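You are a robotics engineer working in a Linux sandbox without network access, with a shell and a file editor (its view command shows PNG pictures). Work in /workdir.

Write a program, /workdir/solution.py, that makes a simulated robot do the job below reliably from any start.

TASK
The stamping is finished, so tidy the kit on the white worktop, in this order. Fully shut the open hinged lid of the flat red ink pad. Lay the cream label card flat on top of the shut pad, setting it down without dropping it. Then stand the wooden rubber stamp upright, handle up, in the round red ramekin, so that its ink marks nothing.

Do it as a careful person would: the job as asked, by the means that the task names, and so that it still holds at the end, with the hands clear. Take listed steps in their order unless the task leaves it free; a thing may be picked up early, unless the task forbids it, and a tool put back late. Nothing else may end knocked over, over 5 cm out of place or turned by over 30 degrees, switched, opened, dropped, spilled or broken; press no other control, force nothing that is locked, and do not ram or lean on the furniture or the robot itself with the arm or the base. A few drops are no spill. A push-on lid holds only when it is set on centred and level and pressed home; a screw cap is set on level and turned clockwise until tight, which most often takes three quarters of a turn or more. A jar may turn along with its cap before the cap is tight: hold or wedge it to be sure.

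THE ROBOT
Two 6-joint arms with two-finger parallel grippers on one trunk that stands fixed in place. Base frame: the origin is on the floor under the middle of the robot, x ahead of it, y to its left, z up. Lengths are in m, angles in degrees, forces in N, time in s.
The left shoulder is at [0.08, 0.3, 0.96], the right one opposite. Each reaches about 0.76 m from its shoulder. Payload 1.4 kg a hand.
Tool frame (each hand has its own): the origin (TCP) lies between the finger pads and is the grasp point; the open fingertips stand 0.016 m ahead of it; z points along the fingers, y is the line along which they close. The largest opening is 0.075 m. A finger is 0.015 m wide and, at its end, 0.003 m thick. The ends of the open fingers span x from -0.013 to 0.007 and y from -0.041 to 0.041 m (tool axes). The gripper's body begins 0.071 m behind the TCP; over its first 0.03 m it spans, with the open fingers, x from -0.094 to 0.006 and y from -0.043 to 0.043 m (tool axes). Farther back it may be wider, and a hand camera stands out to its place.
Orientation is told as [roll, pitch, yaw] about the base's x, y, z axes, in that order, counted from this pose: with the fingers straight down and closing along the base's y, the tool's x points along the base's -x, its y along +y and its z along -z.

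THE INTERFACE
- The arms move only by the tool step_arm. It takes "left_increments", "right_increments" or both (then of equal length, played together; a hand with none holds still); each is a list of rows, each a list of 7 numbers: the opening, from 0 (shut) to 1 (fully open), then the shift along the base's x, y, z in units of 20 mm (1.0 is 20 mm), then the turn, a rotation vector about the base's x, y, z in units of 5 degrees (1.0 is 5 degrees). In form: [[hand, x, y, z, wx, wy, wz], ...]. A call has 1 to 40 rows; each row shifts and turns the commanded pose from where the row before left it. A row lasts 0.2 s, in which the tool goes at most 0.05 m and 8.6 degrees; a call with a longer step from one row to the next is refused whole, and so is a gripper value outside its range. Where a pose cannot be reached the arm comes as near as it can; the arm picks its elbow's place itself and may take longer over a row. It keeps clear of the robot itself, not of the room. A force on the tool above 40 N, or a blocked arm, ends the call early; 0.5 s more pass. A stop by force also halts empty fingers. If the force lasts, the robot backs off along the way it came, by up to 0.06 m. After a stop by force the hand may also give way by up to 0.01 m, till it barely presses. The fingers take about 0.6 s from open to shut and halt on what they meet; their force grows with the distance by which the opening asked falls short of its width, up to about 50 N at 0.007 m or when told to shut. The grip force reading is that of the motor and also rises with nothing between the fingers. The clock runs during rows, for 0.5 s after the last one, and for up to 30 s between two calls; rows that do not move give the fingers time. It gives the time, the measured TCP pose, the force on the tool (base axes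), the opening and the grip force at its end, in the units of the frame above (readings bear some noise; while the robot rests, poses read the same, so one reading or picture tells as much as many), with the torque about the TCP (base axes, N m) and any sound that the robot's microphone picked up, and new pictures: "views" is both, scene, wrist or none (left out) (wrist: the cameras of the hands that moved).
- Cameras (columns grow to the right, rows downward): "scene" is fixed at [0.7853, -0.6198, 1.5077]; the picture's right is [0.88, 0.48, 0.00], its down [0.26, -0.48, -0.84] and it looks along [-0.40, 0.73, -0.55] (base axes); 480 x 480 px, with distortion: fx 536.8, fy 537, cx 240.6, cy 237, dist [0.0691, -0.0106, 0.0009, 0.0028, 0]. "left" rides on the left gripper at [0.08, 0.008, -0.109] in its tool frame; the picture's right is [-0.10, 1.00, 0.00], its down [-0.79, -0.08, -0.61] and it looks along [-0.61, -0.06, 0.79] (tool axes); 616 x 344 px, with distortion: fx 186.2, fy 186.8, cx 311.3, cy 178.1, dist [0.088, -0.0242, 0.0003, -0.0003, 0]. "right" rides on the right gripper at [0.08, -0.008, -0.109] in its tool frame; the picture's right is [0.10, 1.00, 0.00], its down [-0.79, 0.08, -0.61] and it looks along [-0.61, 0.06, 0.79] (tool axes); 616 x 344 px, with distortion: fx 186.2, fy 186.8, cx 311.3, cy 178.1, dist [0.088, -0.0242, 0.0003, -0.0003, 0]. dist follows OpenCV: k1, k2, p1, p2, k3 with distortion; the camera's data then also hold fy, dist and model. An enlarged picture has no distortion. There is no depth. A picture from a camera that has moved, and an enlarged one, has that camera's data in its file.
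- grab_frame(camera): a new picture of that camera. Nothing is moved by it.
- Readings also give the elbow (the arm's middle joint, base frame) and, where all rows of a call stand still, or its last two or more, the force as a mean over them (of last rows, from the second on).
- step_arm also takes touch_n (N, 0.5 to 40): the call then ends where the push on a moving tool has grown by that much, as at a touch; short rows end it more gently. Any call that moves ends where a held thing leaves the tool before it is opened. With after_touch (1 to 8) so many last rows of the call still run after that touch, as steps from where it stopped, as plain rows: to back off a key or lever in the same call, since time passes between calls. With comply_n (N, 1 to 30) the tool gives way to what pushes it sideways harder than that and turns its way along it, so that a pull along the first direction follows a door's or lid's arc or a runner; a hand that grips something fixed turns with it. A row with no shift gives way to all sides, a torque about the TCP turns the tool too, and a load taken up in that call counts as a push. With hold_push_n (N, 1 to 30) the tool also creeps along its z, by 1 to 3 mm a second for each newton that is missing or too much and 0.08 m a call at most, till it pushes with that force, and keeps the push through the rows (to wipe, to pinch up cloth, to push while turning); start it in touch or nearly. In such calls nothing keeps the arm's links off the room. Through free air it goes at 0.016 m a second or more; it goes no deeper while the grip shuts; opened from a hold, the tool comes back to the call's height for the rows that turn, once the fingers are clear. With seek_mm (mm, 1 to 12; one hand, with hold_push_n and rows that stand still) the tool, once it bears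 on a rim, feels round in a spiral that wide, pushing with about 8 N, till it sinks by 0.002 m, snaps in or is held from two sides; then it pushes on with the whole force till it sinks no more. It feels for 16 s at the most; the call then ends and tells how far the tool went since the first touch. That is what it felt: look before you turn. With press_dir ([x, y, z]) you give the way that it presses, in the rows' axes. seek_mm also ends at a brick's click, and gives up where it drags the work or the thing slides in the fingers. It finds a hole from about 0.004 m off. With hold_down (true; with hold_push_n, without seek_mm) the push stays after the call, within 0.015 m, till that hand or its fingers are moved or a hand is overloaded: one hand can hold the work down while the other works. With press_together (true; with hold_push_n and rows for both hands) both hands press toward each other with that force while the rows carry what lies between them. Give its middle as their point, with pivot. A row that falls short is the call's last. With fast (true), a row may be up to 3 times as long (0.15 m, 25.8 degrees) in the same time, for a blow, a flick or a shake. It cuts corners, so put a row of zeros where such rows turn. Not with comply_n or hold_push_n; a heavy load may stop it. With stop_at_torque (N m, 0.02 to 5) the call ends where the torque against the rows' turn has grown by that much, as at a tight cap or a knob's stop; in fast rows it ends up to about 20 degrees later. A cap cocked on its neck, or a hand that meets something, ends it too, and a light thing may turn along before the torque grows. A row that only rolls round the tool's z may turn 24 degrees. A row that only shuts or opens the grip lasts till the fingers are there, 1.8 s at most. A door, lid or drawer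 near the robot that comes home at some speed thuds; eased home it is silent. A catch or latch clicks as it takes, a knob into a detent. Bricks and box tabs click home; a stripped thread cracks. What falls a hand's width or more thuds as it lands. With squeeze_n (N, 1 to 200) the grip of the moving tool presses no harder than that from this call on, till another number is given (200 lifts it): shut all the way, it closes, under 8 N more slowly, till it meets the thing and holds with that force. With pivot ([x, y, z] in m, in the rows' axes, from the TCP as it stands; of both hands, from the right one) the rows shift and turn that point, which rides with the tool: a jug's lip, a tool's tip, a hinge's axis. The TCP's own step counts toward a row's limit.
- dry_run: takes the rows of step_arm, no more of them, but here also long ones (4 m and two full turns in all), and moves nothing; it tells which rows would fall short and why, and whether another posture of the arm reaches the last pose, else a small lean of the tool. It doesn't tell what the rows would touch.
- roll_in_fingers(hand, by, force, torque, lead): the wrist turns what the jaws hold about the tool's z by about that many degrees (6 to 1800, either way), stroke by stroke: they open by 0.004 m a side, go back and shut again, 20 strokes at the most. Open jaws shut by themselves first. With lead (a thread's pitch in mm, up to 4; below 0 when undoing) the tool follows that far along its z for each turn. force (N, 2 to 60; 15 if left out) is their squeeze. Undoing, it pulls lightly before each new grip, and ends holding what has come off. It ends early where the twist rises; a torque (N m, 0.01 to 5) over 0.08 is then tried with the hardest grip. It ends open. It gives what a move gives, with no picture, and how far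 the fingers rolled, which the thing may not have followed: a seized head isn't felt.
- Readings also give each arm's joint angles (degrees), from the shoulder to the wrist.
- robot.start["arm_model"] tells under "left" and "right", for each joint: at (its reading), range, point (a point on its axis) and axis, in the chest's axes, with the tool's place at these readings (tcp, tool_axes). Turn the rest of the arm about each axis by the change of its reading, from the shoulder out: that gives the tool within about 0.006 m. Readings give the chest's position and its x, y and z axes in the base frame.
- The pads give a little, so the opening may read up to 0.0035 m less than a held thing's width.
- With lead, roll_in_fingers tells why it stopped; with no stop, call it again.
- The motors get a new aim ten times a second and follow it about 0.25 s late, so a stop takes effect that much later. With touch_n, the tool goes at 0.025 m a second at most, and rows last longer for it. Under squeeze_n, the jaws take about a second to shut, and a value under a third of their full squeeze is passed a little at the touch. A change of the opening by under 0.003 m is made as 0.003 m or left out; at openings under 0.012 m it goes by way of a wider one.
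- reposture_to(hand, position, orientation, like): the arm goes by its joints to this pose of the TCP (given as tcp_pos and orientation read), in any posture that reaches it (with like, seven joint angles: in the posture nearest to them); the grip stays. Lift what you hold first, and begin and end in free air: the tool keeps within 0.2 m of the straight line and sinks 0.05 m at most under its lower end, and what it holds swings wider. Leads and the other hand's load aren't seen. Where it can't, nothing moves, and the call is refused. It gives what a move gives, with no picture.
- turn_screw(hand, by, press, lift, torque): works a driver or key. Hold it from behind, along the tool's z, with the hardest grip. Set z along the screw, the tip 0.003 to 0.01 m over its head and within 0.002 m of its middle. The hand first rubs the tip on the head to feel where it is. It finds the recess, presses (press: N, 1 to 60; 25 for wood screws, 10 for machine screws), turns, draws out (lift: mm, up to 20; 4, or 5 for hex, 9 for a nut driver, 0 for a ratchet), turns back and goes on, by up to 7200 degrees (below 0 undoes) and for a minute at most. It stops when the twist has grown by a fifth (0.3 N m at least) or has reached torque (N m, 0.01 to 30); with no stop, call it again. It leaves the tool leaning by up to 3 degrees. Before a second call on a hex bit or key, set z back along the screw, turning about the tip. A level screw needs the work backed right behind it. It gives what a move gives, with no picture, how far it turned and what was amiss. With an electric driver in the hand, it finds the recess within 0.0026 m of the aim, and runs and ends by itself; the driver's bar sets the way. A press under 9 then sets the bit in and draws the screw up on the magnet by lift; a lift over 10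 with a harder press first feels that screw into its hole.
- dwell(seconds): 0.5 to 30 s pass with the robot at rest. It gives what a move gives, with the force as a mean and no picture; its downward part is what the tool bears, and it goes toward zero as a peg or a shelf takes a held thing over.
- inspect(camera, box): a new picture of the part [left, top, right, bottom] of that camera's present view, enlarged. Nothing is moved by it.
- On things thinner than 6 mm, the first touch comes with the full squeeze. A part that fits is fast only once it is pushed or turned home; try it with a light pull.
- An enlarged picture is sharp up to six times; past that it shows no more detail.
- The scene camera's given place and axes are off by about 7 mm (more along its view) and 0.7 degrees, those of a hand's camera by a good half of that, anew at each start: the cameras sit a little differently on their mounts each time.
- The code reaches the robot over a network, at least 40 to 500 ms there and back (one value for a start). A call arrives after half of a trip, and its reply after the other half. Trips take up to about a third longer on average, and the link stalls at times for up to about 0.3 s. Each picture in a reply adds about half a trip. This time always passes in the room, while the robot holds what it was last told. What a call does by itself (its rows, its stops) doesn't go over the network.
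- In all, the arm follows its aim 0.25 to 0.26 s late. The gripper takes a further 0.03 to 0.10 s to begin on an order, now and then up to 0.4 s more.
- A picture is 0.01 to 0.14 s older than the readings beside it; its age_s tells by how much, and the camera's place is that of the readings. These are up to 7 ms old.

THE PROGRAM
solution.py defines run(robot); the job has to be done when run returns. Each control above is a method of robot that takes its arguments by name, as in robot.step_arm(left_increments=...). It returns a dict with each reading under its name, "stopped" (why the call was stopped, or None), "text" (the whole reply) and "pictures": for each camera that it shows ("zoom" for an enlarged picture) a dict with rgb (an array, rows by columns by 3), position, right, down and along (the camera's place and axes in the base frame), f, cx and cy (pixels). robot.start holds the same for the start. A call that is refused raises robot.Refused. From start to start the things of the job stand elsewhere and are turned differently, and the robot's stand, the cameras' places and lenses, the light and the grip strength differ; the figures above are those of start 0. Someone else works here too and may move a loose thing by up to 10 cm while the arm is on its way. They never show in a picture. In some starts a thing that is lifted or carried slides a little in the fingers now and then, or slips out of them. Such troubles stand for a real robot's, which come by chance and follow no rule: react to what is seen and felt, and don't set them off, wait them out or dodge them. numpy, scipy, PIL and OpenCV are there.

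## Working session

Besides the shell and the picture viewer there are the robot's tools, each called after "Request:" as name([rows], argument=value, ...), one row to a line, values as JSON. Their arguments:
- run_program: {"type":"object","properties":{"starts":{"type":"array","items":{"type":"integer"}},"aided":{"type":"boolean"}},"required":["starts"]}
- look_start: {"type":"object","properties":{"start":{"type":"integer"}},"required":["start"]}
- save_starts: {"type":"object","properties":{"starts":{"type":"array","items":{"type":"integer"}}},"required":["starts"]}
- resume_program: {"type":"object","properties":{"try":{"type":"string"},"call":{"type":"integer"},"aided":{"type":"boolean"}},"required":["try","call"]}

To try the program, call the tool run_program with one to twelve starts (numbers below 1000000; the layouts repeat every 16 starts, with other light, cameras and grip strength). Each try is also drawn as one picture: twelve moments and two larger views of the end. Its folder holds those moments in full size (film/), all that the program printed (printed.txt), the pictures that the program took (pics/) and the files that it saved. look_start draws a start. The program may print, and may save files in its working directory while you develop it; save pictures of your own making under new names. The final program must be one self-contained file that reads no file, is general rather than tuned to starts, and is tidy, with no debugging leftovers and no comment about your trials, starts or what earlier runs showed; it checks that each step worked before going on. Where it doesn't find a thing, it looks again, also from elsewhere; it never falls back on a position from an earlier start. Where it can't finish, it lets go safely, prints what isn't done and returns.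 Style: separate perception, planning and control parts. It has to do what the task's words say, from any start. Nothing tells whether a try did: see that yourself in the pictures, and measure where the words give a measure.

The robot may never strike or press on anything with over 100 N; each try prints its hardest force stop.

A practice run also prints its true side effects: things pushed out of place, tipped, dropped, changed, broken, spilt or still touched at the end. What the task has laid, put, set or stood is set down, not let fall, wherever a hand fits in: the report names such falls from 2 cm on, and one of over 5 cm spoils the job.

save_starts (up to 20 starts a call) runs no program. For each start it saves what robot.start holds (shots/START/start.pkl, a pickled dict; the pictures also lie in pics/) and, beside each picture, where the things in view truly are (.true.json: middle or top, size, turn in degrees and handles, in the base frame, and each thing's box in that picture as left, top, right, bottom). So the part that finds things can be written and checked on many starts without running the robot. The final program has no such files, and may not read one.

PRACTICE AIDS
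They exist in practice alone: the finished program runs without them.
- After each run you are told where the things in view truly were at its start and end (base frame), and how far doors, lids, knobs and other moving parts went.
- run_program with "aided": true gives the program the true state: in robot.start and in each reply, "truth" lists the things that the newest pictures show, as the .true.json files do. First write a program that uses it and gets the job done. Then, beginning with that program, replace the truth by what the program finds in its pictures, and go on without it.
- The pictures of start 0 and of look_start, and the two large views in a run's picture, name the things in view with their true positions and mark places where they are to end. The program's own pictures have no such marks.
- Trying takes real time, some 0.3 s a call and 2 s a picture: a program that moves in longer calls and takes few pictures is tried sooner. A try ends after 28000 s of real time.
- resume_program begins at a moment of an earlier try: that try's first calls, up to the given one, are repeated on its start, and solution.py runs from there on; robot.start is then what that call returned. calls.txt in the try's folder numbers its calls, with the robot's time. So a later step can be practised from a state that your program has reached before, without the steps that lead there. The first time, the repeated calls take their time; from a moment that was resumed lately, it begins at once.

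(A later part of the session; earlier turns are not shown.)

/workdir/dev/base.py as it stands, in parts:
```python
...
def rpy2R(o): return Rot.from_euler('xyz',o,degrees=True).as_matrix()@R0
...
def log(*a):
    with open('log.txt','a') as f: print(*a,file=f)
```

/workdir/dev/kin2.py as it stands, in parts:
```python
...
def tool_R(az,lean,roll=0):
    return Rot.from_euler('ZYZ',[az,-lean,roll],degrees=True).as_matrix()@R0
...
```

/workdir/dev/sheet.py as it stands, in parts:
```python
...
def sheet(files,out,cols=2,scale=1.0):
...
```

```bash
cd /workdir; for D in $(ls -dt runs/*/ | head -3); do echo $D; sed 's/ w 0.*//; s/left cmd//' $D/log.txt | tail -n +5 | paste - - | sed 's/\] *\[[^]]*\] got/] got/' ; done
```

```text
runs/008_start3/
 [0.4114 0.0977 0.9891] got [0.411  0.0974 0.9934] [-0.1, -45.1, -23.3] F [1.3, -1.2, 2.9]	     92.2 [0.49, 0.116, 0.917] 108.0 0 {}
 [0.4356 0.1058 0.9899] got [0.431  0.1073 0.9869] [0.2, -44.2, -23.0] F [-3.7, 1.0, -0.8]	     93.0 [0.529, 0.197, 0.917] 125.0 0 {}
 [0.4476 0.1098 0.9911] got [0.4441 0.1103 0.9897] [0.1, -44.6, -23.0] F [-2.5, -0.3, -0.1]	     93.0 [0.529, 0.197, 0.917] 125.0 0 {}
 [0.4576 0.1131 0.9899] got [0.4535 0.1136 0.9885] [0.2, -44.5, -23.0] F [-4.0, 1.8, -3.0]	     93.0 [0.529, 0.197, 0.917] 125.0 0 {}
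 [0.4673 0.1163 0.987 ] got [0.4626 0.1167 0.9855] [0.2, -44.3, -23.0] F [-5.5, 1.2, -0.7]	     93.0 [0.529, 0.197, 0.917] 125.0 0 {}
 [0.4763 0.1193 0.9824] got [0.4715 0.1202 0.9813] [0.2, -44.3, -23.0] F [-4.3, 0.4, -1.5]	     93.0 [0.529, 0.197, 0.917] 125.0 0 {}
 [0.4844 0.1221 0.9762] got [0.479  0.1224 0.9749] [0.2, -44.2, -23.0] F [-3.8, 0.9, -1.4]	     93.0 [0.529, 0.197, 0.917] 125.0 0 {}
 [0.497  0.1263 0.9598] got [0.4933 0.1264 0.9607] [0.1, -44.5, -23.0] F [-2.5, 1.1, -0.9]	     93.0 [0.529, 0.197, 0.917] 125.0 0 {}
 [0.5283 0.2082 0.9581] got [0.5266 0.2066 0.959 ] [0.3, -45.2, -23.1] F [-6.0, 1.0, -0.5]	     3.8 [0.528, 0.197, 0.917] 125.0 0 {}
 [0.5334 0.2118 0.9417] got [0.534  0.21   0.9478] [0.4, -45.3, -23.1] F [0.4, -1.0, 2.5]	     3.6 [0.528, 0.197, 0.917] 125.0 0 {}
 [0.5334 0.2118 0.9357] got [0.5363 0.2098 0.9456] [0.7, -46.2, -23.4] F [0.4, -0.1, 3.0]	     3.4 [0.531, 0.197, 0.917] 124.0 0 {}
 [0.5334 0.2118 0.9297] got [0.5393 0.2091 0.9446] [1.1, -47.3, -23.8] F [0.6, 0.0, 4.8]	     3.1 [0.535, 0.197, 0.917] 124.0 0 {}
 [0.5334 0.2118 0.9237] got [0.5433 0.2087 0.9448] [1.5, -48.5, -24.1] F [0.3, -0.2, 4.1]	     3.1 [0.535, 0.197, 0.917] 124.0 0 {}
 [0.5334 0.2118 0.9177] got [0.5475 0.2077 0.9445] [2.0, -49.8, -24.6] F [0.4, -1.2, 5.0]	     2.9 [0.535, 0.197, 0.917] 124.0 0 {}
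 [0.5334 0.2118 0.9117] got [0.5507 0.2073 0.9439] [2.4, -50.8, -24.9] F [-0.4, 0.6, 5.3]	     2.7 [0.535, 0.197, 0.917] 124.0 0 {}
 [0.5334 0.2118 0.9057] got [0.5552 0.2066 0.9433] [3.0, -52.0, -25.4] F [-0.7, -0.3, 5.6]	     2.4 [0.535, 0.197, 0.917] 124.0 0 {}
 [0.5334 0.2118 0.8997] got [0.5573 0.2064 0.9403] [3.3, -52.7, -25.7] F [0.0, -0.5, 6.6]	     -0.0 [0.535, 0.197, 0.917] 124.0 0 {'heard': 'click'}
 [0.5334 0.2118 0.9997] got [0.5338 0.2095 0.9911] [-0.4, -44.3, -23.0] F [-1.8, -0.6, -3.0]	     -0.0 [0.534, 0.196, 0.917] 124.0 0 {}
runs/008_start17/
 [0.5186 0.0646 0.9891] got [0.5194 0.065  0.9858] [-0.1, -44.3, -23.8] F [7.1, -4.3, 2.7]	     92.2 [0.601, 0.06, 0.917] 90.0 0 {}
 [0.5441 0.0646 0.9899] got [0.5427 0.0638 0.9933] [-0.1, -45.6, -23.5] F [-5.5, 1.5, -2.1]	     92.2 [0.601, 0.06, 0.917] 90.0 0 {}
 [0.5567 0.0646 0.9911] got [0.5554 0.064  0.9951] [-0.1, -45.5, -23.6] F [-10.1, 3.4, -3.9]	     82.1 [0.601, 0.06, 0.917] 90.0 0 {}
 [0.5673 0.0646 0.9899] got [0.5657 0.064  0.9937] [-0.1, -45.6, -23.6] F [-5.9, 2.3, -1.9]	     73.3 [0.601, 0.06, 0.917] 90.0 0 {}
 [0.5774 0.0646 0.987 ] got [0.5756 0.0638 0.9905] [-0.1, -45.5, -23.5] F [-8.0, 3.4, -3.0]	     64.8 [0.601, 0.06, 0.917] 90.0 0 {}
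 [0.5869 0.0646 0.9824] got [0.5852 0.0637 0.9868] [-0.1, -45.6, -23.5] F [-8.4, 3.3, -2.2]	     53.2 [0.601, 0.06, 0.917] 90.0 0 {}
 [0.5955 0.0646 0.9762] got [0.5938 0.0634 0.9806] [-0.1, -45.5, -23.5] F [-8.3, 3.0, -2.5]	     3.6 [0.601, 0.06, 0.917] 90.0 0 {}
 [0.6088 0.0646 0.9598] got [0.6053 0.0647 0.9622] [0.0, -44.7, -23.6] F [-7.2, 2.8, -2.1]	     3.6 [0.601, 0.06, 0.917] 90.0 0 {}
 [0.6041 0.0646 0.9581] got [0.604  0.0646 0.9551] [0.0, -44.4, -23.7] F [7.2, -2.5, 1.9]	     3.6 [0.601, 0.06, 0.917] 90.0 0 {}
 [0.6103 0.0646 0.9417] got [0.6102 0.0629 0.9524] [0.0, -45.8, -23.6] F [-0.6, -0.8, 2.3]	     3.6 [0.601, 0.06, 0.917] 90.0 0 {}
 [0.6103 0.0646 0.9357] got [0.6115 0.063  0.9464] [-0.1, -46.0, -23.6] F [4.4, -2.1, 3.4]	     3.5 [0.602, 0.06, 0.917] 90.0 0 {}
 [0.6103 0.0646 0.9297] got [0.6147 0.0618 0.946 ] [-0.1, -47.0, -23.6] F [0.8, -1.4, 2.7]	     3.5 [0.606, 0.058, 0.917] 90.0 0 {}
 [0.6103 0.0646 0.9237] got [0.6189 0.0597 0.9454] [-0.1, -48.6, -23.6] F [1.3, -1.4, 3.6]	     3.2 [0.609, 0.057, 0.917] 90.0 0 {}
 [0.6103 0.0646 0.9177] got [0.6227 0.0583 0.9449] [-0.1, -49.8, -23.6] F [2.9, -1.7, 5.0]	     2.9 [0.609, 0.057, 0.917] 90.0 0 {}
 [0.6103 0.0646 0.9117] got [0.6264 0.0568 0.9443] [-0.1, -51.1, -23.6] F [4.4, -3.1, 5.1]	     2.7 [0.609, 0.057, 0.917] 90.0 0 {}
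 [0.6103 0.0646 0.9057] got [0.6289 0.0557 0.9439] [0.0, -52.0, -23.7] F [3.8, -1.8, 5.4]	     2.5 [0.609, 0.057, 0.917] 90.0 0 {}
 [0.6103 0.0646 0.8997] got [0.6309 0.0549 0.9424] [0.0, -52.9, -23.7] F [3.0, -1.5, 5.7]	     1.1 [0.609, 0.057, 0.917] 90.0 0 {}
 [0.6103 0.0646 0.8937] got [0.6324 0.0546 0.9406] [0.0, -53.4, -23.7] F [0.0, -1.7, 6.7]	     -0.0 [0.609, 0.057, 0.917] 90.0 0 {'heard': 'click'}
 [0.6103 0.0646 0.9937] got [0.6104 0.0646 0.9992] [-0.1, -45.6, -23.6] F [-11.2, 3.9, -4.0]	     0.0 [0.609, 0.057, 0.917] 90.0 0 {}
runs/008_start33/
 [0.5186 0.0646 0.9891] got [0.5192 0.0647 0.9874] [0.1, -44.5, -24.0] F [7.0, -3.8, 2.0]	     92.2 [0.601, 0.06, 0.917] 90.0 0 {}
 [0.5441 0.0646 0.9899] got [0.542  0.0643 0.9936] [0.1, -45.4, -23.8] F [-4.9, 2.2, -2.1]	     92.2 [0.601, 0.06, 0.917] 90.0 0 {}
 [0.5567 0.0646 0.9911] got [0.5543 0.0639 0.9948] [0.2, -45.4, -23.8] F [-6.3, 1.9, -2.0]	     82.8 [0.601, 0.06, 0.917] 90.0 0 {}
 [0.5673 0.0646 0.9899] got [0.5653 0.0635 0.9942] [0.1, -45.4, -23.8] F [-7.0, 2.4, -1.9]	     74.0 [0.601, 0.06, 0.917] 90.0 0 {}
 [0.5774 0.0646 0.987 ] got [0.5763 0.0634 0.9916] [0.1, -45.5, -23.8] F [-8.1, 3.1, -3.1]	     64.7 [0.601, 0.06, 0.917] 90.0 0 {}
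 [0.5869 0.0646 0.9824] got [0.5851 0.0637 0.9872] [0.1, -45.5, -23.8] F [-12.6, 4.1, -3.9]	     53.0 [0.601, 0.06, 0.917] 90.0 0 {}
 [0.5955 0.0646 0.9762] got [0.5934 0.0637 0.9805] [0.2, -45.3, -23.8] F [-7.5, 2.5, -2.7]	     3.6 [0.601, 0.06, 0.917] 90.0 0 {}
 [0.6088 0.0646 0.9598] got [0.6044 0.0647 0.9624] [0.2, -44.6, -23.8] F [-6.6, 2.4, -1.7]	     3.6 [0.601, 0.06, 0.917] 90.0 0 {}
 [0.6041 0.0646 0.9581] got [0.6034 0.0646 0.9545] [0.2, -44.3, -23.8] F [4.6, -2.0, 0.8]	     3.6 [0.601, 0.06, 0.917] 90.0 0 {}
 [0.6103 0.0646 0.9417] got [0.6094 0.0641 0.9517] [0.2, -45.6, -23.8] F [-0.5, -0.8, 2.4]	     3.6 [0.601, 0.06, 0.917] 90.0 0 {}
 [0.6103 0.0646 0.9357] got [0.6113 0.0628 0.9463] [0.2, -46.0, -23.8] F [2.0, -1.4, 2.9]	     3.4 [0.603, 0.059, 0.917] 90.0 0 {}
 [0.6103 0.0646 0.9297] got [0.6148 0.0614 0.9455] [0.2, -47.1, -23.9] F [-2.5, 0.3, 2.4]	     3.2 [0.607, 0.058, 0.917] 90.0 0 {}
 [0.6103 0.0646 0.9237] got [0.6182 0.0602 0.9453] [0.2, -48.2, -23.9] F [2.4, -1.1, 4.2]	     3.1 [0.61, 0.056, 0.917] 90.0 0 {}
 [0.6103 0.0646 0.9177] got [0.6221 0.0582 0.9451] [0.3, -49.7, -23.9] F [4.5, -2.7, 4.8]	     2.7 [0.61, 0.056, 0.917] 90.0 0 {}
 [0.6103 0.0646 0.9117] got [0.6252 0.0572 0.9446] [0.3, -50.7, -23.9] F [6.3, -4.0, 5.5]	     2.4 [0.61, 0.056, 0.917] 90.0 0 {}
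 [0.6103 0.0646 0.9057] got [0.6273 0.0564 0.9417] [0.2, -51.4, -23.9] F [-4.6, 1.5, 4.4]	     0.5 [0.61, 0.056, 0.917] 90.0 0 {'heard': 'click'}
 [0.6103 0.0646 0.8997] got [0.6294 0.0554 0.9411] [0.3, -52.3, -23.9] F [-0.9, 0.6, 4.3]	     -0.0 [0.61, 0.056, 0.917] 90.0 0 {}
 [0.6103 0.0646 0.9997] got [0.6096 0.0641 1.0049] [0.2, -45.6, -23.9] F [-12.5, 4.8, -4.7]	     0.0 [0.61, 0.056, 0.917] 90.0 0 {}
```

```bash
cd /workdir; cat > dev/core0.py <<'EOF'
import numpy as np, cv2
def rotation(v):
    return cv2.Rodrigues(np.radians(np.asarray(v,float)))[0]
def frame(R=np.eye(3),p=(0,0,0)):
    T=np.eye(4); T[:3,:3]=R; T[:3,3]=p; return T
def apply(T,P): return P@T[:3,:3].T+T[:3,3]
def inv(T): return frame(T[:3,:3].T,-T[:3,:3].T@T[:3,3])
def ring(r,z,n=40):
    a=np.linspace(0,2*np.pi,n,endpoint=False); return np.c_[r*np.cos(a),r*np.sin(a),np.full(n,z)]
def lathe(*prof,n=40): return np.vstack([ring(r,z,n) for r,z in prof])
def box(lo,hi,bevel=0.0):
    s=np.array([[i,j,k] for i in(-1,1) for j in(-1,1) for k in(-1,1)],float)
    mid,half=(np.array(lo)+hi)/2,(np.array(hi)-lo)/2
    if not bevel: return mid+s*half
    dirs=np.array([[1,0,0],[0,1,0],[0,0,1],[1,1,0],[1,0,1],[0,1,1],[1,1,1]],float); dirs/=np.linalg.norm(dirs,axis=1)[:,None]
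    return np.vstack([mid+s*(half-bevel+bevel*d) for d in dirs])
def ramp(v,lo,hi): return np.clip((v-lo)/(hi-lo),0,1)
class View:
    def __init__(s,pic,table_pts=None):
        s.f=np.array([pic['f'],pic.get('fy',pic['f'])]); s.c=np.array([pic['cx'],pic['cy']])
        rgb=pic['rgb']; s.valid=np.ones(rgb.shape[:2],np.uint8)
        if 'dist' in pic:
            K=np.array([[s.f[0],0,s.c[0]],[0,s.f[1],s.c[1]],[0,0,1]])
            h,w=rgb.shape[:2]
            mx,my=cv2.initUndistortRectifyMap(K,np.array(pic['dist']),None,K,(w,h),cv2.CV_32FC1)
            rgb=cv2.remap(rgb,mx,my,cv2.INTER_CUBIC); s.valid=((mx>=1)&(mx<w-2)&(my>=1)&(my<h-2)).astype(np.uint8)
        s.rgb=rgb
        R=np.c_[pic['right'],pic['down'],pic['along']]; u,_,v=np.linalg.svd(R)
        s.given=frame(u@v,pic['position'])
        g=np.mgrid[0.4:0.7:0.01,-0.05:0.35:0.01].reshape(2,-1).T
        P=apply(inv(s.given),np.c_[g,np.full(len(g),0.91)]); P=P[P[:,2]>0.03]
        px=s.project(P).round().astype(int); h,w=rgb.shape[:2]
        px=px[(px>=0).all(1)&(px[:,0]<w)&(px[:,1]<h)]
        col=rgb[px[:,1],px[:,0]].astype(float) if len(px)>20 else rgb.reshape(-1,3)[::37].astype(float)
        col=col[col.min(1)>=np.percentile(col.min(1),50)]
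        s.white=np.median(col,0)
        im=cv2.GaussianBlur(rgb.astype(np.float32),(0,0),0.6)/s.white.astype(np.float32)
        R,G,B=cv2.split(im); s.im=im
        s.chroma=np.dstack([R-G,G-B])
        red=np.log((R+.04)/(G+.04)); yel=np.log((G+.04)/(B+.04))
        s.m={'red':ramp(red,0.25,0.6)*ramp(yel,-0.22,-0.12)*ramp(yel-0.35*red,0.15,0.05)*ramp(R,0.1,0.18),
             'wood':ramp(red,0.1,0.22)*ramp(red,0.8,0.6)*ramp(yel,0.15,0.3)*ramp(R,0.15,0.25),
             'cream':ramp(yel,0.02,0.10)*ramp(yel,0.34,0.24)*ramp(red,0.22,0.14)*ramp(G,0.35,0.5)}
        s.hidden=(((im.max(2)<0.4)&(red<0.3))|(s.valid==0)).astype(np.float32)
    def project(s,P): return P[:,:2]/P[:,2:]*s.f+s.c
def sample(im,pts,border=0):
    return cv2.remap(im,pts[...,0].astype(np.float32),pts[...,1].astype(np.float32),cv2.INTER_LINEAR,borderMode=cv2.BORDER_CONSTANT,borderValue=border)
def outline(view,T,verts,spacing=4):
    P=apply(T,verts)
    if P[:,2].min()<0.02: return None
    px=view.project(P); idx=cv2.convexHull(px.astype(np.float32),returnPoints=False)[:,0]
    a,b=px[idx],px[np.roll(idx,-1)]; e=b-a; ln=np.linalg.norm(e,axis=1)+1e-9
    n=np.c_[e[:,1],-e[:,0]]/ln[:,None]
    cum=np.r_[0,np.cumsum(ln)]; cnt=int(np.clip(cum[-1]/spacing,8,90)); t=(np.arange(cnt)+.5)*cum[-1]/cnt
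    k=np.searchsorted(cum,t)-1; w=((t-cum[k])/ln[k])[:,None]
    X=verts[idx[k]]*(1-w)+verts[np.roll(idx,-1)[k]]*w
    return X,view.project(apply(T,X)),n[k],(a,n)
def inside(px,hull,grow=0):
    a,n=hull; return (px@n.T-(a*n).sum(1)).max(1)<grow
def search(view,colour,px,n,reach):
    w=3; t=np.arange(-reach-w,reach+w+1)
    line=px[:,None]+t[None,:,None]*n[:,None]
    m=sample(view.m[colour],line); hid=sample(view.hidden,line,1)
    k=np.r_[np.ones(w),0,-np.ones(w)]/w
    win=lambda a:np.lib.stride_tricks.sliding_window_view(a,2*w+1,axis=1)
    resp=win(m)@k*(win(hid).max(2)<0.5)
    best=(resp*(1-0.4*(t[w:-w]/reach)**2)).argmax(1); ok=resp[np.arange(len(px)),best]>0.35
    t0=t[w:-w][best].astype(float)
    for _ in range(2):
        tt=np.linspace(-3,3,13); tan=n[:,::-1]*[1,-1]
        line=px[:,None]+(t0[:,None]+tt)[...,None]*n[:,None]
        c=sum(sample(view.chroma,line+j*tan[:,None]) for j in(-1,0,1))
        ci,co=c[:,:2].mean(1),c[:,-2:].mean(1); d=ci-co
        a=np.clip(((c-co[:,None])*d[:,None]).sum(2)/((d*d).sum(1)+1e-9)[:,None],0,1)
        t0=t0+np.clip(np.trapezoid(a,tt,axis=1)-3,-1.5,1.5)
    return t0,ok
EOF
cat > dev/t4.py <<'EOF'
exec(open('dev/core0.py').read())
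import pickle,sys,json
from scipy.optimize import least_squares
sys.path.insert(0,'dev'); from sheet import sheet
G=dict(trayh=0.009,lid0=0.0,lid1=0.011,hy=0.0355,hz=0.009,lidx=0.055,lidy0=0.002,lidy1=-0.073,rt=0.0445,rb=0.042,rh=0.046,rm=0.0415,rband=0.038,bz0=0.003,bz1=0.019,ball=0.0145,ballz=0.0635,neck=0.0065,neckz=0.036,nb=0.008,cx=0.0425,cy=0.0275,px=0.055,py=0.0375,sx=0.031,sy=0.016,bt=0.078,sz=0.048,sr=0.0095)
def parts(T,G=G):
    out=[]
    def F(n): t=T[n]; return frame(rotation([0,0,t['yaw']]),[*t['centre'][:2],0.91])
    if 'ink pad' in T:
        out+=[('pad','red',F('ink pad'),box([-G['px'],-G['py'],0],[G['px'],G['py'],G['trayh']],0.002)),('pad','red',F('ink pad'),box([-.051,-.0335,0.005],[.051,.0335,.014])),
         ('pad','red',F('ink pad')@frame(rotation([-T['ink pad lid']['now'],0,0]),[0,G['hy'],G['hz']]),box([-G['lidx'],G['lidy1'],G['lid0']],[G['lidx'],G['lidy0'],G['lid1']],0.002))]
    if 'ramekin' in T: out+=[('ramekin','red',F('ramekin'),lathe((G['rb']-.002,0),(G['rb'],0.003),(G['rt'],G['rband']),(G['rt'],G['rh']-.0015),(G['rt']-.0015,G['rh'])))]
    if 'rubber stamp' in T:
        a=np.radians([0,25,50,75])
        out+=[('stamp','wood',F('rubber stamp'),box([-G['sx'],-G['sy'],G['bz0']],[G['sx'],G['sy'],G['bz1']],0.003)),('stamp','wood',F('rubber stamp'),lathe((G['nb'],0.018),(G['neck'],G['neckz']),n=16)),
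          ('stamp','wood',F('rubber stamp'),lathe((G['neck'],G['neckz']),(G['sr'],G['sz']),n=16)),
          ('stamp','wood',F('rubber stamp'),lathe((G['sr'],G['sz']),(G['ball']*.94,G['ballz']-.005),*zip(G['ball']*np.cos(a),G['ballz']+(G['bt']-G['ballz'])*np.sin(a)),n=20))]
    if 'label card' in T: out+=[('card','cream',F('label card'),box([-G['cx'],-G['cy'],0],[G['cx'],G['cy'],.001]))]
    return out
def measure(view,C,ps,reach):
    Ci=inv(C); O=[outline(view,Ci@p[2],p[3]) for p in ps]; M=[]
    dist=[np.linalg.norm(p[2][:3,3]-C[:3,3]) for p in ps]
    for i,(p,o) in enumerate(zip(ps,O)):
        if o is None: continue
        X,px,n,h=o; keep=np.ones(len(X),bool)
        for j,(q,oo) in enumerate(zip(ps,O)):
            if j!=i and oo is not None and (q[1]==p[1] or (dist[j]<dist[i] and q[0]!='card') or p[0]=='card'): keep&=~inside(px+2*n,oo[3],0)
        t,ok=search(view,p[1],px,n,reach); ok&=keep
        M.append((i,X[ok],px[ok]+t[ok,None]*n[ok],n[ok],px[keep]))
    return M
def cam(view,x): return view.given@frame(rotation(x[:3]),x[3:]/1000)
def fit(view,ps,x=None,reaches=(25,25,15,8,4,3),sig=(4,20)):
    x=np.zeros(6) if x is None else x
    for reach in reaches:
        M=measure(view,cam(view,x),ps,reach)
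        def res(x):
            Ci=inv(cam(view,x))
            return np.r_[np.concatenate([((view.project(apply(Ci@ps[i][2],X))-q)*n).sum(1) for i,X,q,n,_ in M]+[[]])/(0.3+reach/8),x[:3]/sig[0],x[3:]/sig[1]]
        r=least_squares(res,x,loss='cauchy',max_nfev=8); x=r.x
    return x,M,r
def draw(view,C,ps,M,scale=2):
    im=cv2.resize(view.rgb[...,::-1],None,fx=scale,fy=scale,interpolation=cv2.INTER_CUBIC); S=lambda p:((p+.5)*scale-.5)
    for p in ps:
        o=outline(view,inv(C)@p[2],p[3])
        if o: cv2.polylines(im,[(S(o[3][0])*16).astype(np.int32)],True,(0,255,0),1,cv2.LINE_AA,4)
    for _,X,q,n,_ in M:
        for u in S(q): cv2.circle(im,(int(u[0]*16),int(u[1]*16)),20,(255,0,0),-1,cv2.LINE_AA,4)
    return im
def load(run):
    LOG=pickle.load(open(run+'/log.pkl','rb')); T={}
    for tag,rep in LOG:
        for t in rep.get('truth',[]): T[t['name']]=t
    return LOG,T
if __name__=='__main__':
    D=[]
    for s in [1,6,11,13]:
        LOG,T=load(f'runs/006_start{s}'); ps=parts(T)
        v0=View(LOG[1][1]['pictures']['scene']); x0,M,r=fit(v0,ps,sig=(0.7,7)); print(s,x0.round(2))
        for tag,rep in LOG:
            if tag.startswith('zoom'):
                v=View(rep['pictures']['zoom']); n={'ink pad':'pad','label card':'card','rubber stamp':'stamp','ramekin':'ramekin'}[tag[5:]]
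                x,M,r=fit(v,ps,x0.copy(),(10,6,4),(0.7,7)); D.append((s,T,v,x,n))
    # geometry
    keys=[k for k in G if k not in('cx','cy','hy','hz')]
    g0=np.array([G[k] for k in keys])*1000
    for it in range(2):
        Ms=[]
        for s,T,v,x,n in D:
            ps=parts(T); Ms.append([m for m in measure(v,cam(v,x),ps,5) if ps[m[0]][0]==n])
        def res(z):
            g=dict(G); g.update(zip(keys,z[:len(keys)]/1000)); out=[(z[:len(keys)]-g0)/3]
            for k,((s,T,v,x,n),M) in enumerate(zip(D,Ms)):
                e=z[len(keys)+4*k:][:4]; ps=parts({a:T[a] for a in T},g)
                Ci=inv(cam(v,x)); c=ps[M[0][0]][2][:3,3]; E=frame(p=c+np.r_[e[:2]/1000,0])@frame(rotation([0,0,e[2]]))@frame(p=-c)
                for i,X,q,nn,_ in M:
                    a,hn=outline(v,Ci@E@ps[i][2],ps[i][3])[3]
                    out.append((q@hn.T-(a*hn).sum(1)).max(1)/0.7)
                out.append(e/2)
            return np.concatenate(out)
        r=least_squares(res,np.r_[np.array([G[k] for k in keys])*1000,np.zeros(4*len(D))],loss='cauchy',max_nfev=6,diff_step=None,jac=lambda z:np.array([(res(z+0.05*e)-r0)/0.05 for r0 in [res(z)] for e in np.eye(len(z))]).T)
        G.update(zip(keys,r.x[:len(keys)]/1000)); print({k:round(v*1000,1) for k,v in G.items()},np.median(abs(r.fun)))
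    ims=[]
    for s,T,v,x,n in D:
        ps=parts(T); pp=[p for p in ps if p[0]==n]; x,M,r=fit(v,pp,x,(4,),(0.7,7)); ims.append(draw(v,cam(v,x),pp,M,1))
    sheet(ims,'pics/a.png',4)
    json.dump(G,open('dev/G.json','w'))
EOF
time python3 dev/t4.py | sed 's/np.float64//g'
```

```text
1 [-0.3   0.31  0.49 -3.85  2.61  1.6 ]
6 [ -1.11   0.45  -0.06  -0.52 -20.65 -26.09]
11 [ 0.   -0.12 -0.03  6.07  4.79  4.81]
13 [ 0.69 -0.79 -0.53  0.96 -0.95 11.39]
{'trayh': (9.5), 'lid0': (-0.7), 'lid1': (10.8), 'hy': 35.5, 'hz': 9.0, 'lidx': (54.9), 'lidy0': (2.5), 'lidy1': (-72.8), 'rt': (44.4), 'rb': (41.6), 'rh': (47.5), 'rm': (41.5), 'rband': (44.7), 'bz0': (3.4), 'bz1': (21.2), 'ball': (15.6), 'ballz': (62.6), 'neck': (6.3), 'neckz': (38.9), 'nb': (10.0), 'cx': 42.5, 'cy': 27.5, 'px': (54.9), 'py': (38.0), 'sx': (30.7), 'sy': (14.9), 'bt': (78.2), 'sz': (42.2), 'sr': (10.8)} 0.3214725354830047
{'trayh': (9.6), 'lid0': (0.1), 'lid1': (10.7), 'hy': 35.5, 'hz': 9.0, 'lidx': (54.5), 'lidy0': (2.6), 'lidy1': (-72.6), 'rt': (44.5), 'rb': (41.9), 'rh': (47.2), 'rm': (41.5), 'rband': (44.7), 'bz0': (3.1), 'bz1': (21.0), 'ball': (15.2), 'ballz': (62.5), 'neck': (6.3), 'neckz': (38.9), 'nb': (10.0), 'cx': 42.5, 'cy': 27.5, 'px': (54.9), 'py': (37.6), 'sx': (30.8), 'sy': (15.3), 'bt': (78.2), 'sz': (42.3), 'sr': (10.6)} 0.6066665521174336
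real	0m13.041s
user	0m12.422s
sys	0m0.469s
```

View /workdir/pics/a.png

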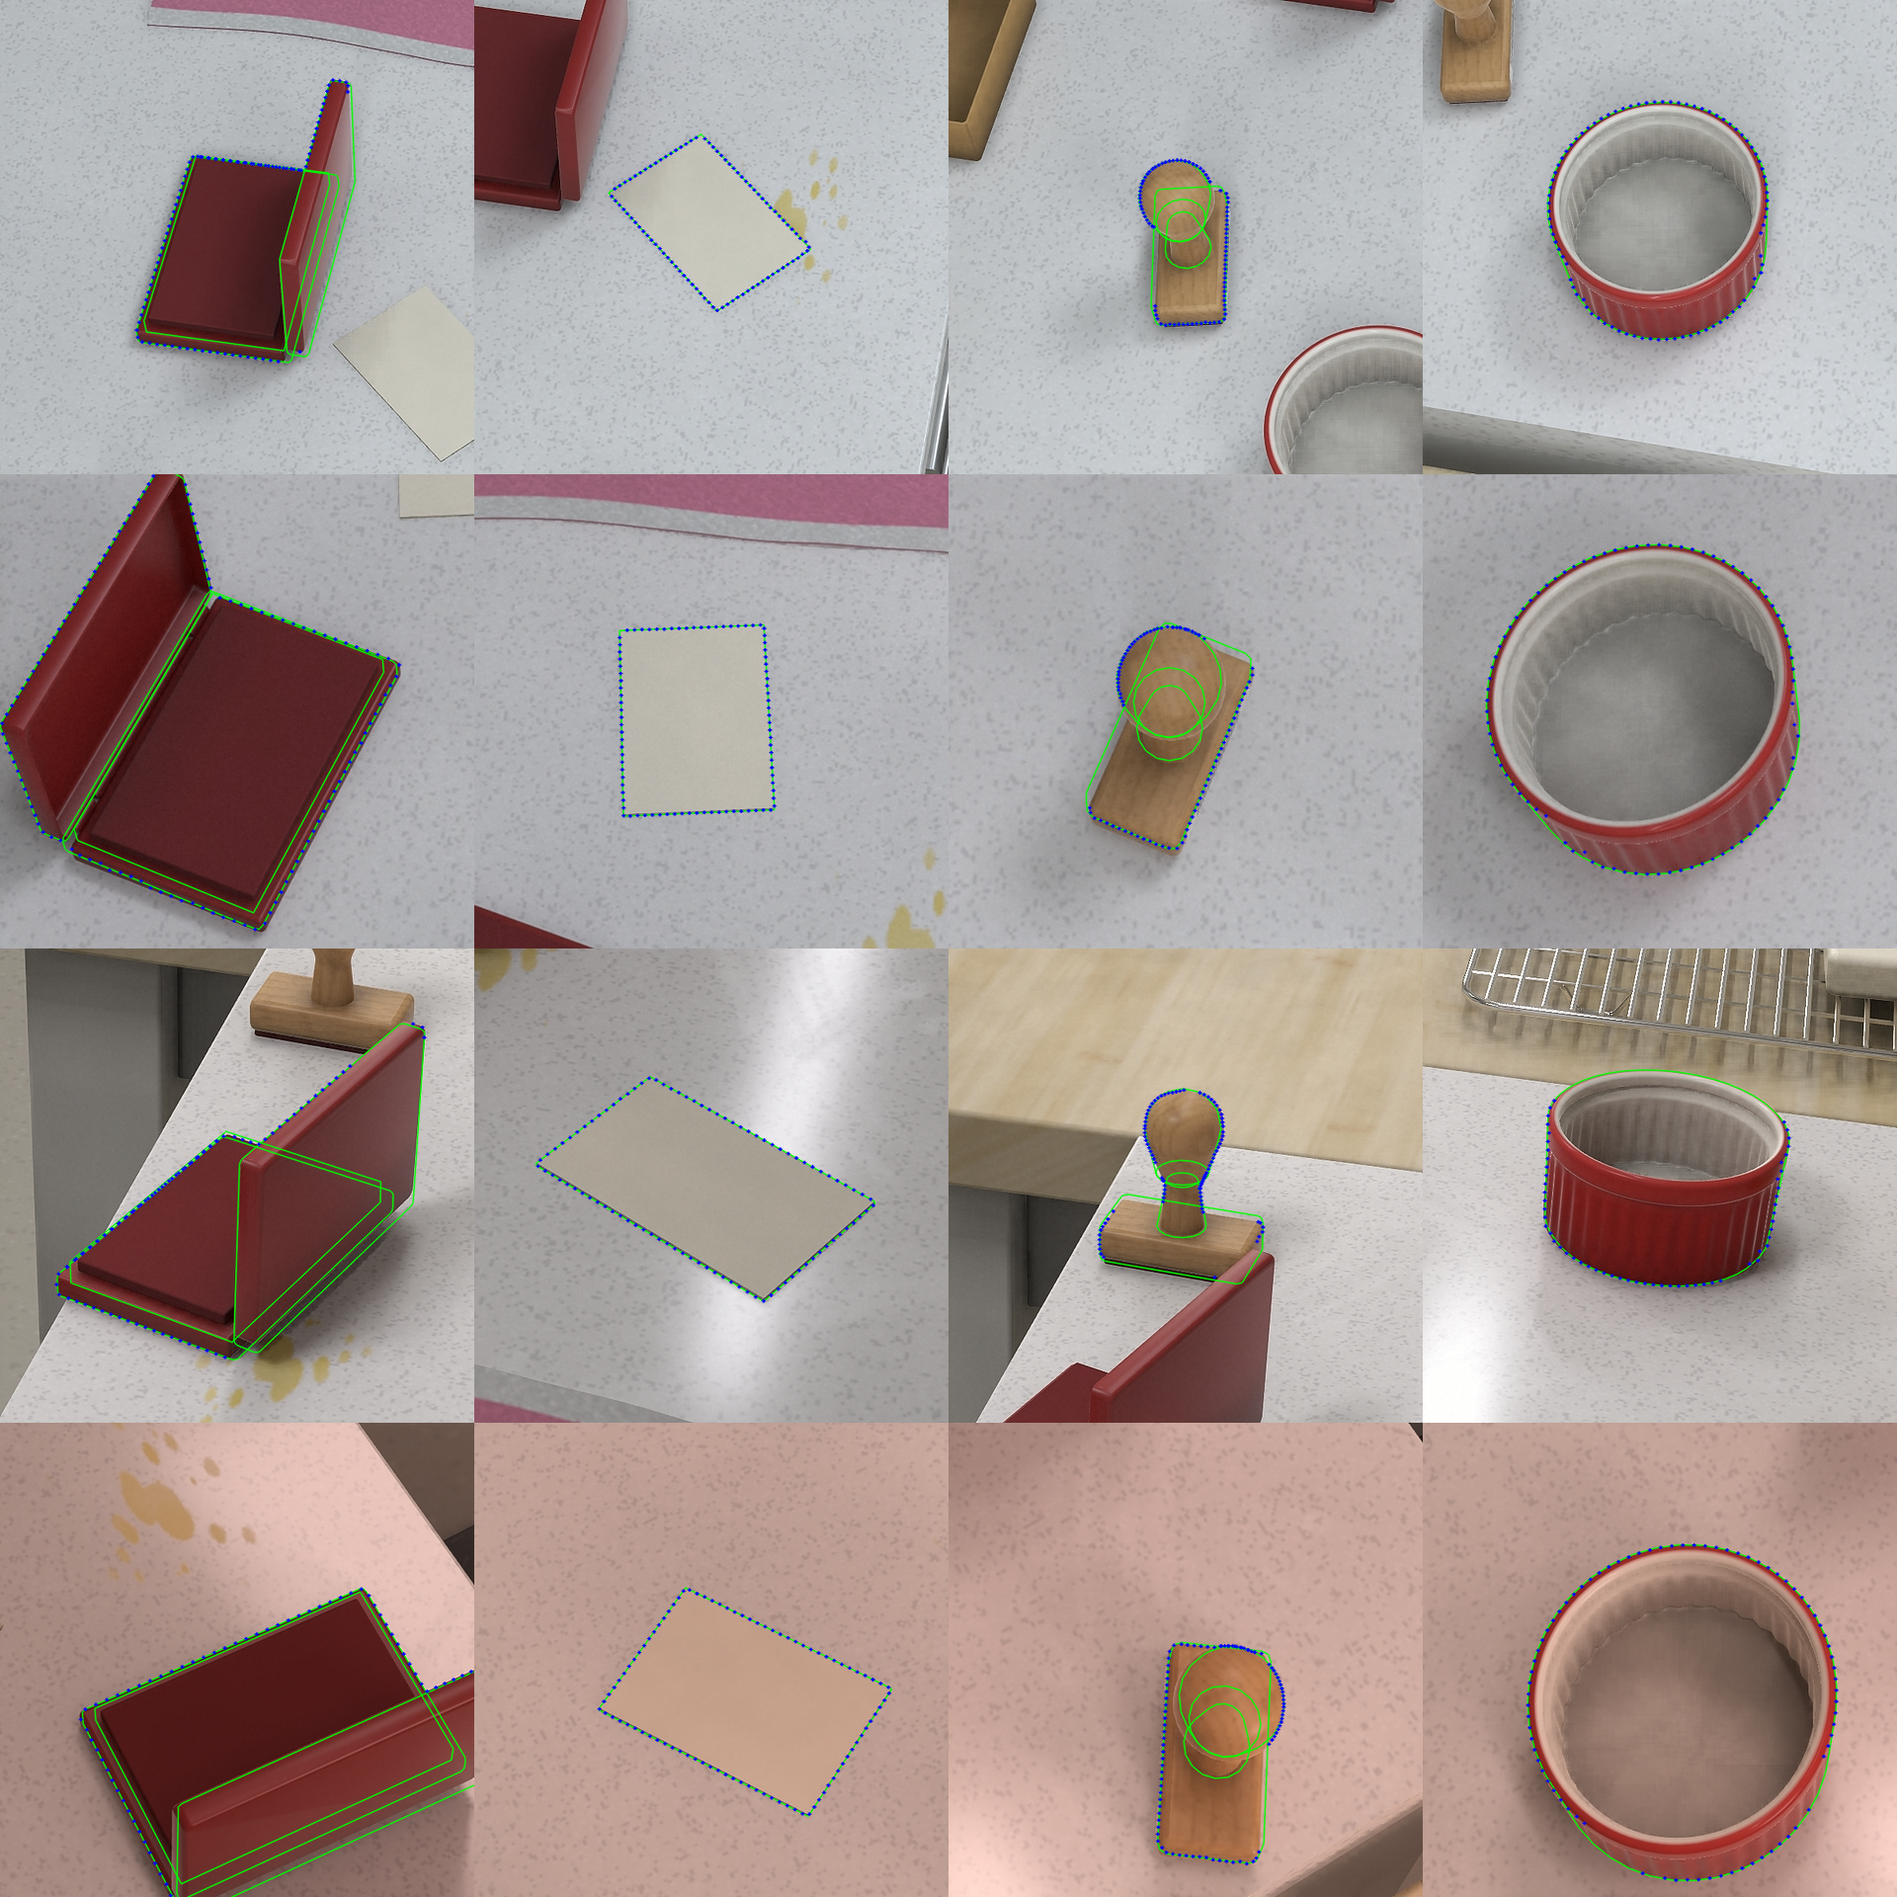

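```bash
cd /workdir
cat > dev/t5.py <<'EOF'
__name__='x'; exec(open('dev/t4.py').read())
from scipy.spatial.transform import Rotation as Rot
G.update(json.load(open('dev/G.json'))); G.update(bz1=0.018,lid1=0.0095,sz=0.045,sr=0.0105)
np.set_printoptions(suppress=True,linewidth=200)
ims=[]
for s in [1,6,11,13]:
    LOG,T=load(f'runs/006_start{s}'); ps=parts(T); print('start',s); prev={}
    for tag,rep in LOG:
        if tag in('left','right'):
            v=View(rep['pictures'][tag]); x,M,r=fit(v,ps,prev.get(tag),(25,25,15,15,8,8,4,3))
            C=np.linalg.pinv(r.jac.T@r.jac); sd=np.sqrt(np.diag(C))
            if tag not in prev: prev[tag]=x
            D=cam(v,x)@inv(v.given); w=Rot.from_matrix(D[:3,:3]).as_rotvec(degrees=True); tcp=np.array(rep[tag+'_tcp_pos'])
            if s in(1,13): print(tag[0],np.array(rep[tag+'_joint angles'])[[0,1,3,4,5,6]].round().astype(int),'cam',x[:3].round(1),'world',w.round(1),'tcp',((apply(D,tcp)-tcp)*1000).round(0),'n',sum(len(m[1]) for m in M),'sd',sd[:3].max().round(2))
            if s==13: ims.append(draw(v,cam(v,x),ps,M,1))
sheet(ims[:24:4],'pics/a.png',2)
EOF
time python3 dev/t5.py
```

```text
start 1
l [ 15 -10  80  79  90   0] cam [-0.8  4.4 -2.6] world [-1.1 -0.7  5.1] tcp [-4. -5.  2.] n 120 sd 0.48
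l [ 0 -8 88 79 90  0] cam [-1.   4.4 -2.9] world [-0.3 -1.2  5.2] tcp [-2. -6.  3.] n 112 sd 0.48
l [ 8  1 83 66 89 -1] cam [-0.9  4.4 -2.8] world [-1.1 -0.9  5.1] tcp [-3. -4.  3.] n 140 sd 0.29
l [14  4 83 53 90 -1] cam [-0.4  4.1 -2.7] world [-1.9 -0.1  4.5] tcp [-3. -4.  5.] n 156 sd 0.26
l [ 8  1 83 66 89 -1] cam [-0.9  4.3 -2.7] world [-1.  -0.9  4.9] tcp [-3. -6.  2.] n 138 sd 0.29
l [27  2 84 68 91  1] cam [-1.1  4.3 -2.5] world [-0.9 -1.   4.9] tcp [-3. -3. -1.] n 143 sd 0.29
l [ 26   2  86  47  90 -44] cam [ 1.8  2.4 -3. ] world [-1.1  1.6  3.7] tcp [-7. -7.  3.] n 122 sd 0.53
l [ 34  -3  99  34  93 -87] cam [ 2.   3.1 -2.8] world [-2.1  0.1  4.1] tcp [-14.   1.  -4.] n 151 sd 0.48
l [ 62   4 127 -21 150 -72] cam [ 0.6  3.8 -2.7] world [-4.3 -1.4  1.3] tcp [-7. -1. -7.] n 103 sd 0.35
l [16  3 83 59 91  0] cam [-0.7  3.7 -2.7] world [-1.7 -0.4  4.3] tcp [-3. -5.  3.] n 170 sd 0.28
l [ 6  2 86 49 77 30] cam [ 1.3  4.  -3.2] world [-2.3  3.1  3.7] tcp [6. 0. 8.] n 177 sd 0.35
l [ 7 -1 97 38 70 71] cam [-1.   6.8 -1.3] world [0.1 5.4 4.5] tcp [13. -1. 11.] n 187 sd 0.33
l [ 40 -17 149 -31 109  93] cam [-0.6  2.3 -3.6] world [-4.   1.   1.3] tcp [-1.  9.  4.] n 76 sd 0.47
l [14 -9 80 79 89  0] cam [-0.9  4.1 -2.7] world [-1.2 -0.7  4.8] tcp [-4. -6.  2.] n 122 sd 0.5
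r [ 45 -10  81  80  90   0] cam [-0.2 -4.9  4.9] world [ 2.1  1.7 -6.4] tcp [-10.   3.  10.] n 81 sd 0.64
r [45  9 74 67 90  0] cam [-0.4 -5.2  5. ] world [ 2.2  1.5 -6.7] tcp [-13.   1.   8.] n 87 sd 0.41
r [43 19 68 48 92  2] cam [-0.8 -4.3  4.7] world [ 3.7  2.  -4.8] tcp [-14.  -1.   3.] n 128 sd 0.24
r [45 10 73 67 90  0] cam [-0.5 -5.2  5.2] world [ 2.4  1.6 -6.8] tcp [-14.   0.   7.] n 89 sd 0.42
r [ 48  14  75  41  96 -40] cam [ 0.4 -4.   6.1] world [ 3.9  4.1 -4.6] tcp [-11.  -4.   5.] n 143 sd 0.3
r [ 55  14  85  30 110 -74] cam [-0.7 -3.6  6.2] world [ 4.8  4.  -3.6] tcp [-7. -7.  0.] n 177 sd 0.28
r [ 67  18 107 -11 154 -67] cam [-0.3 -4.7  5.3] world [ 7.  -0.4 -1. ] tcp [-12.  -3.  -4.] n 101 sd 0.34
r [ 65   9 124 -29 134 -80] cam [-0.4 -4.2  4.8] world [ 6.1  1.9 -0.7] tcp [-13.  -4.  -4.] n 120 sd 0.31
r [43 19 68 48 92  1] cam [-0.9 -4.4  4.6] world [ 3.7  1.9 -4.9] tcp [-15.  -0.   4.] n 132 sd 0.25
r [40 14 80 32 86 41] cam [-1.1 -3.8  4.8] world [ 3.8  2.6 -4.1] tcp [-12.  -1.   5.] n 134 sd 0.32
r [39 15 86 20 77 81] cam [-1.2 -3.2  5. ] world [ 3.3  3.3 -3.9] tcp [-8. -6.  5.] n 102 sd 0.33
r [ 49  -3 138 -33 114  94] cam [-0.9 -3.   5.5] world [ 5.9  1.5 -1.9] tcp [-11.  -4.   5.] n 91 sd 0.36
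r [ 45 -10  80  80  90   0] cam [ 0.3 -5.7  5.2] world [ 1.8  2.1 -7.2] tcp [-19.   7.  16.] n 86 sd 0.73
start 6
start 11
start 13
l [15 -9 80 79 90  1] cam [-2.3  0.4 -1.2] world [-1.7 -1.8  0.7] tcp [-11.   1.  10.] n 176 sd 0.24
l [ 0 -7 88 79 90  0] cam [-2.5  0.3 -1.3] world [-1.2 -2.4  0.8] tcp [-8. -2. 10.] n 162 sd 0.26
l [ 8  1 83 66 90 -1] cam [-1.9  0.5 -1.4] world [-1.5 -1.6  0.9] tcp [-9.  1. 10.] n 223 sd 0.22
l [14  4 83 52 90 -1] cam [-1.6  0.3 -1.4] world [-1.8 -1.1  0.5] tcp [-9.  1. 10.] n 130 sd 0.3
l [ 8  2 83 66 89 -2] cam [-1.6  0.2 -1.4] world [-1.6 -1.3  0.6] tcp [-7. -1. 11.] n 215 sd 0.21
l [27  2 85 68 91  1] cam [-2.1  0.3 -1.1] world [-1.9 -1.4  0.7] tcp [-10.   0.  10.] n 183 sd 0.16
l [ 26   2  86  48  91 -44] cam [-1.3  1.3 -0.8] world [-1.9 -0.5  0.6] tcp [-12.   2.   9.] n 43 sd 1.03
l [ 34  -3 100  34  93 -87] cam [-0.6  1.6 -0.3] world [-1.7 -0.2  0.3] tcp [-11.   5.   9.] n 87 sd 0.78
l [ 62   4 126 -20 150 -72] cam [-0.3  1.8 -1. ] world [-2.  -0.8 -0.1] tcp [-15.  -1.   2.] n 48 sd 0.7
l [16  3 83 59 91  0] cam [-1.6  0.2 -1.3] world [-1.7 -1.1  0.4] tcp [-9. -1. 11.] n 169 sd 0.17
l [ 6  2 86 49 77 30] cam [-1.3 -0.4 -1.3] world [-1.2 -1.3  0.6] tcp [-10.   0.  10.] n 159 sd 0.14
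l [ 7 -1 98 38 70 71] cam [-0.8 -0.1 -1.4] world [-0.9 -0.7  1.2] tcp [-8.  2. 12.] n 202 sd 0.16
l [ 40 -17 149 -31 109  93] cam [-0.2 -0.6 -1.8] world [-1.5 -1.2  0.2] tcp [-15.   0.   7.] n 58 sd 0.41
l [15 -9 80 79 89  0] cam [-2.3  0.3 -1.3] world [-1.8 -1.8  0.7] tcp [-11.   1.  10.] n 177 sd 0.25
r [ 45 -10  80  80  90   1] cam [ 0.4 -2.3  1.6] world [ 0.2  0.6 -2.7] tcp [ 0. -6.  0.] n 56 sd 0.78
r [45 10 72 68 90  0] cam [ 0.5 -2.8  1.2] world [-0.3  0.3 -3.1] tcp [-4. -5.  2.] n 76 sd 0.58
r [44 19 67 49 92  2] cam [ 0.6 -1.8  1.5] world [ 0.6  1.2 -2. ] tcp [-2. -3. -1.] n 147 sd 0.22
r [45 10 73 67 90  0] cam [ 0.6 -3.   1.2] world [-0.4  0.3 -3.3] tcp [-4. -4.  1.] n 79 sd 0.54
r [ 48  13  75  41  96 -40] cam [ 1.4 -1.2  1.8] world [ 0.2  1.5 -2.1] tcp [-4. -4.  1.] n 121 sd 0.29
r [ 55  14  84  30 110 -74] cam [ 0.9 -0.3  2.3] world [ 0.3  1.4 -2. ] tcp [-3. -4. -2.] n 118 sd 0.3
r [ 67  18 107 -11 155 -67] cam [ 1.1 -0.7  0.8] world [ 0.9 -0.2 -1.3] tcp [-2.  1. -2.] n 51 sd 0.46
r [ 65   9 124 -30 134 -80] cam [ 0.4 -0.3  1.6] world [ 1.   1.1 -0.8] tcp [-3.  0. -4.] n 86 sd 0.31
r [43 20 67 48 93  2] cam [ 0.7 -1.8  1.5] world [ 0.5  1.3 -2. ] tcp [-2. -4.  0.] n 153 sd 0.22
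r [40 14 80 33 86 41] cam [ 0.2 -2.   1.7] world [ 1.   1.7 -1.7] tcp [ 2. -7. -3.] n 112 sd 0.35
r [39 15 86 20 77 82] cam [-0.9 -2.4  1.6] world [ 0.4  2.  -2.2] tcp [ 3. -8. -3.] n 123 sd 0.26
r [ 49  -4 138 -33 114  94] cam [-0.8 -1.2  1.2] world [ 1.3  0.8 -1.1] tcp [ 1. -8. -5.] n 41 sd 1.09
r [ 45 -10  79  80  90   0] cam [ 0.3 -1.9  1.9] world [ 0.5  0.9 -2.5] tcp [ 3. -6. -2.] n 58 sd 0.85
real	0m16.444s
user	0m16.327s
sys	0m0.280s
```

```bash
cd /workdir
cat > dev/t6.py <<'EOF'
exec(open('dev/core0.py').read()); exec(open('dev/base.py').read())
import sys; sys.path.insert(0,'dev'); from sheet import sheet
np.set_printoptions(suppress=True,linewidth=200)
def tool(rep,h): return frame(rpy2R(rep[h+'_orientation']),rep[h+'_tcp_pos'])
def backx(v,M,px,x0):
    d=np.c_[(px-v.c)/v.f,np.ones(len(px))]@M[:3,:3].T; t=(x0-M[0,3])/d[:,0]; return M[:3,3]+d*t[:,None]
out={'left':[],'right':[]}
for s in range(56):
    d=pickle.load(open(f'shots/{s}/start.pkl','rb'))
    for h in out:
        v=View(d['pictures'][h]); M=inv(tool(d,h))@v.given
        if s==0: print(h,M.round(4))
        g=cv2.resize(v.rgb.max(2).astype(np.float32),None,fx=4,fy=4,interpolation=cv2.INTER_CUBIC); tips=[]
        for sg in(-1,1):
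            c=(v.project(apply(inv(M),np.array([[0.004,sg*0.039,0.014]])))[0]*4).astype(int)
            w=g[c[1]-70:c[1]+90,c[0]-70:c[0]+70]; lo=np.percentile(w,3); hi=np.median(w[:50])
            m=(w<(lo+hi)/2).astype(np.uint8); m=cv2.morphologyEx(m,cv2.MORPH_OPEN,np.ones((5,5),np.uint8))
            n,lab,st,_=cv2.connectedComponentsWithStats(m); k=1+st[1:,4].argmax(); ys,xs=np.nonzero(lab==k); top=ys.min()
            tips.append([(xs[ys<top+10].mean()+c[0]-70+.5)/4-.5,(top+c[1]-70)/4-.5])
        out[h].append(np.r_[backx(v,M,np.array(tips),0.005)[:,1:].ravel()*1000,np.array(tips).ravel()])
for h in out:
    a=np.array(out[h]); print(h,np.median(a,0).round(1),(1.48*np.median(abs(a-np.median(a,0)),0)).round(1))
LOG=pickle.load(open('runs/002_start0/log.pkl','rb')); rep=[r for t,r in LOG if t=='e'][0]
v=View(rep['pictures']['left']); M=inv(tool(rep,'left'))@v.given
for y in range(158,270,8):
    row=v.rgb[y].max(1); xs=np.nonzero(row[240:380]<75)[0]+240
    if len(xs): P=backx(v,M,np.array([[xs.min(),y],[xs.max(),y]],float),0.005); print(y,(P[:,1:]*1000).round(1).ravel())
EOF
python3 dev/t6.py
```

```text
left [[-0.0981 -0.7873 -0.6087  0.0802]
 [ 0.9952 -0.0762 -0.0619  0.008 ]
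 [ 0.0023 -0.6119  0.791  -0.1095]
 [ 0.      0.      0.      1.    ]]
right [[ 0.096  -0.7879 -0.6082  0.0789]
 [ 0.9954  0.077   0.0574 -0.0076]
 [ 0.0016 -0.6109  0.7917 -0.1088]
 [ 0.      0.      0.      1.    ]]
left [-40.1  16.6  39.5  17.3 260.5 159.6 361.3 151.1] [3.3 4.9 3.8 5.3 3.3 3.1 3.7 3.5]
right [-39.5  17.9  39.8  17.9 260.6 151.  360.9 159.4] [2.9 6.4 2.3 6.4 3.3 4.1 2.6 3.7]
158 [-1.1 14.  -1.1 14. ]
166 [-3.9  3.4  1.9  2.6]
174 [-5.7 -6.1  3.2 -7.2]
182 [ -7.4 -14.6   5.7 -16.2]
190 [-10.7 -22.1   9.1 -24.2]
198 [-13.2 -29.   12.1 -31.5]
206 [-16.  -35.2  14.8 -38. ]
214 [-18.6 -40.9  17.3 -43.9]
222 [-21.5 -46.1  20.1 -49.3]
230 [-23.1 -51.   21.6 -54.2]
238 [-25.2 -55.5  22.6 -58.6]
246 [-25.6 -59.8  22.3 -62.6]
254 [-25.6 -63.8  22.7 -66.4]
262 [-25.  -67.5  22.8 -69.9]
```

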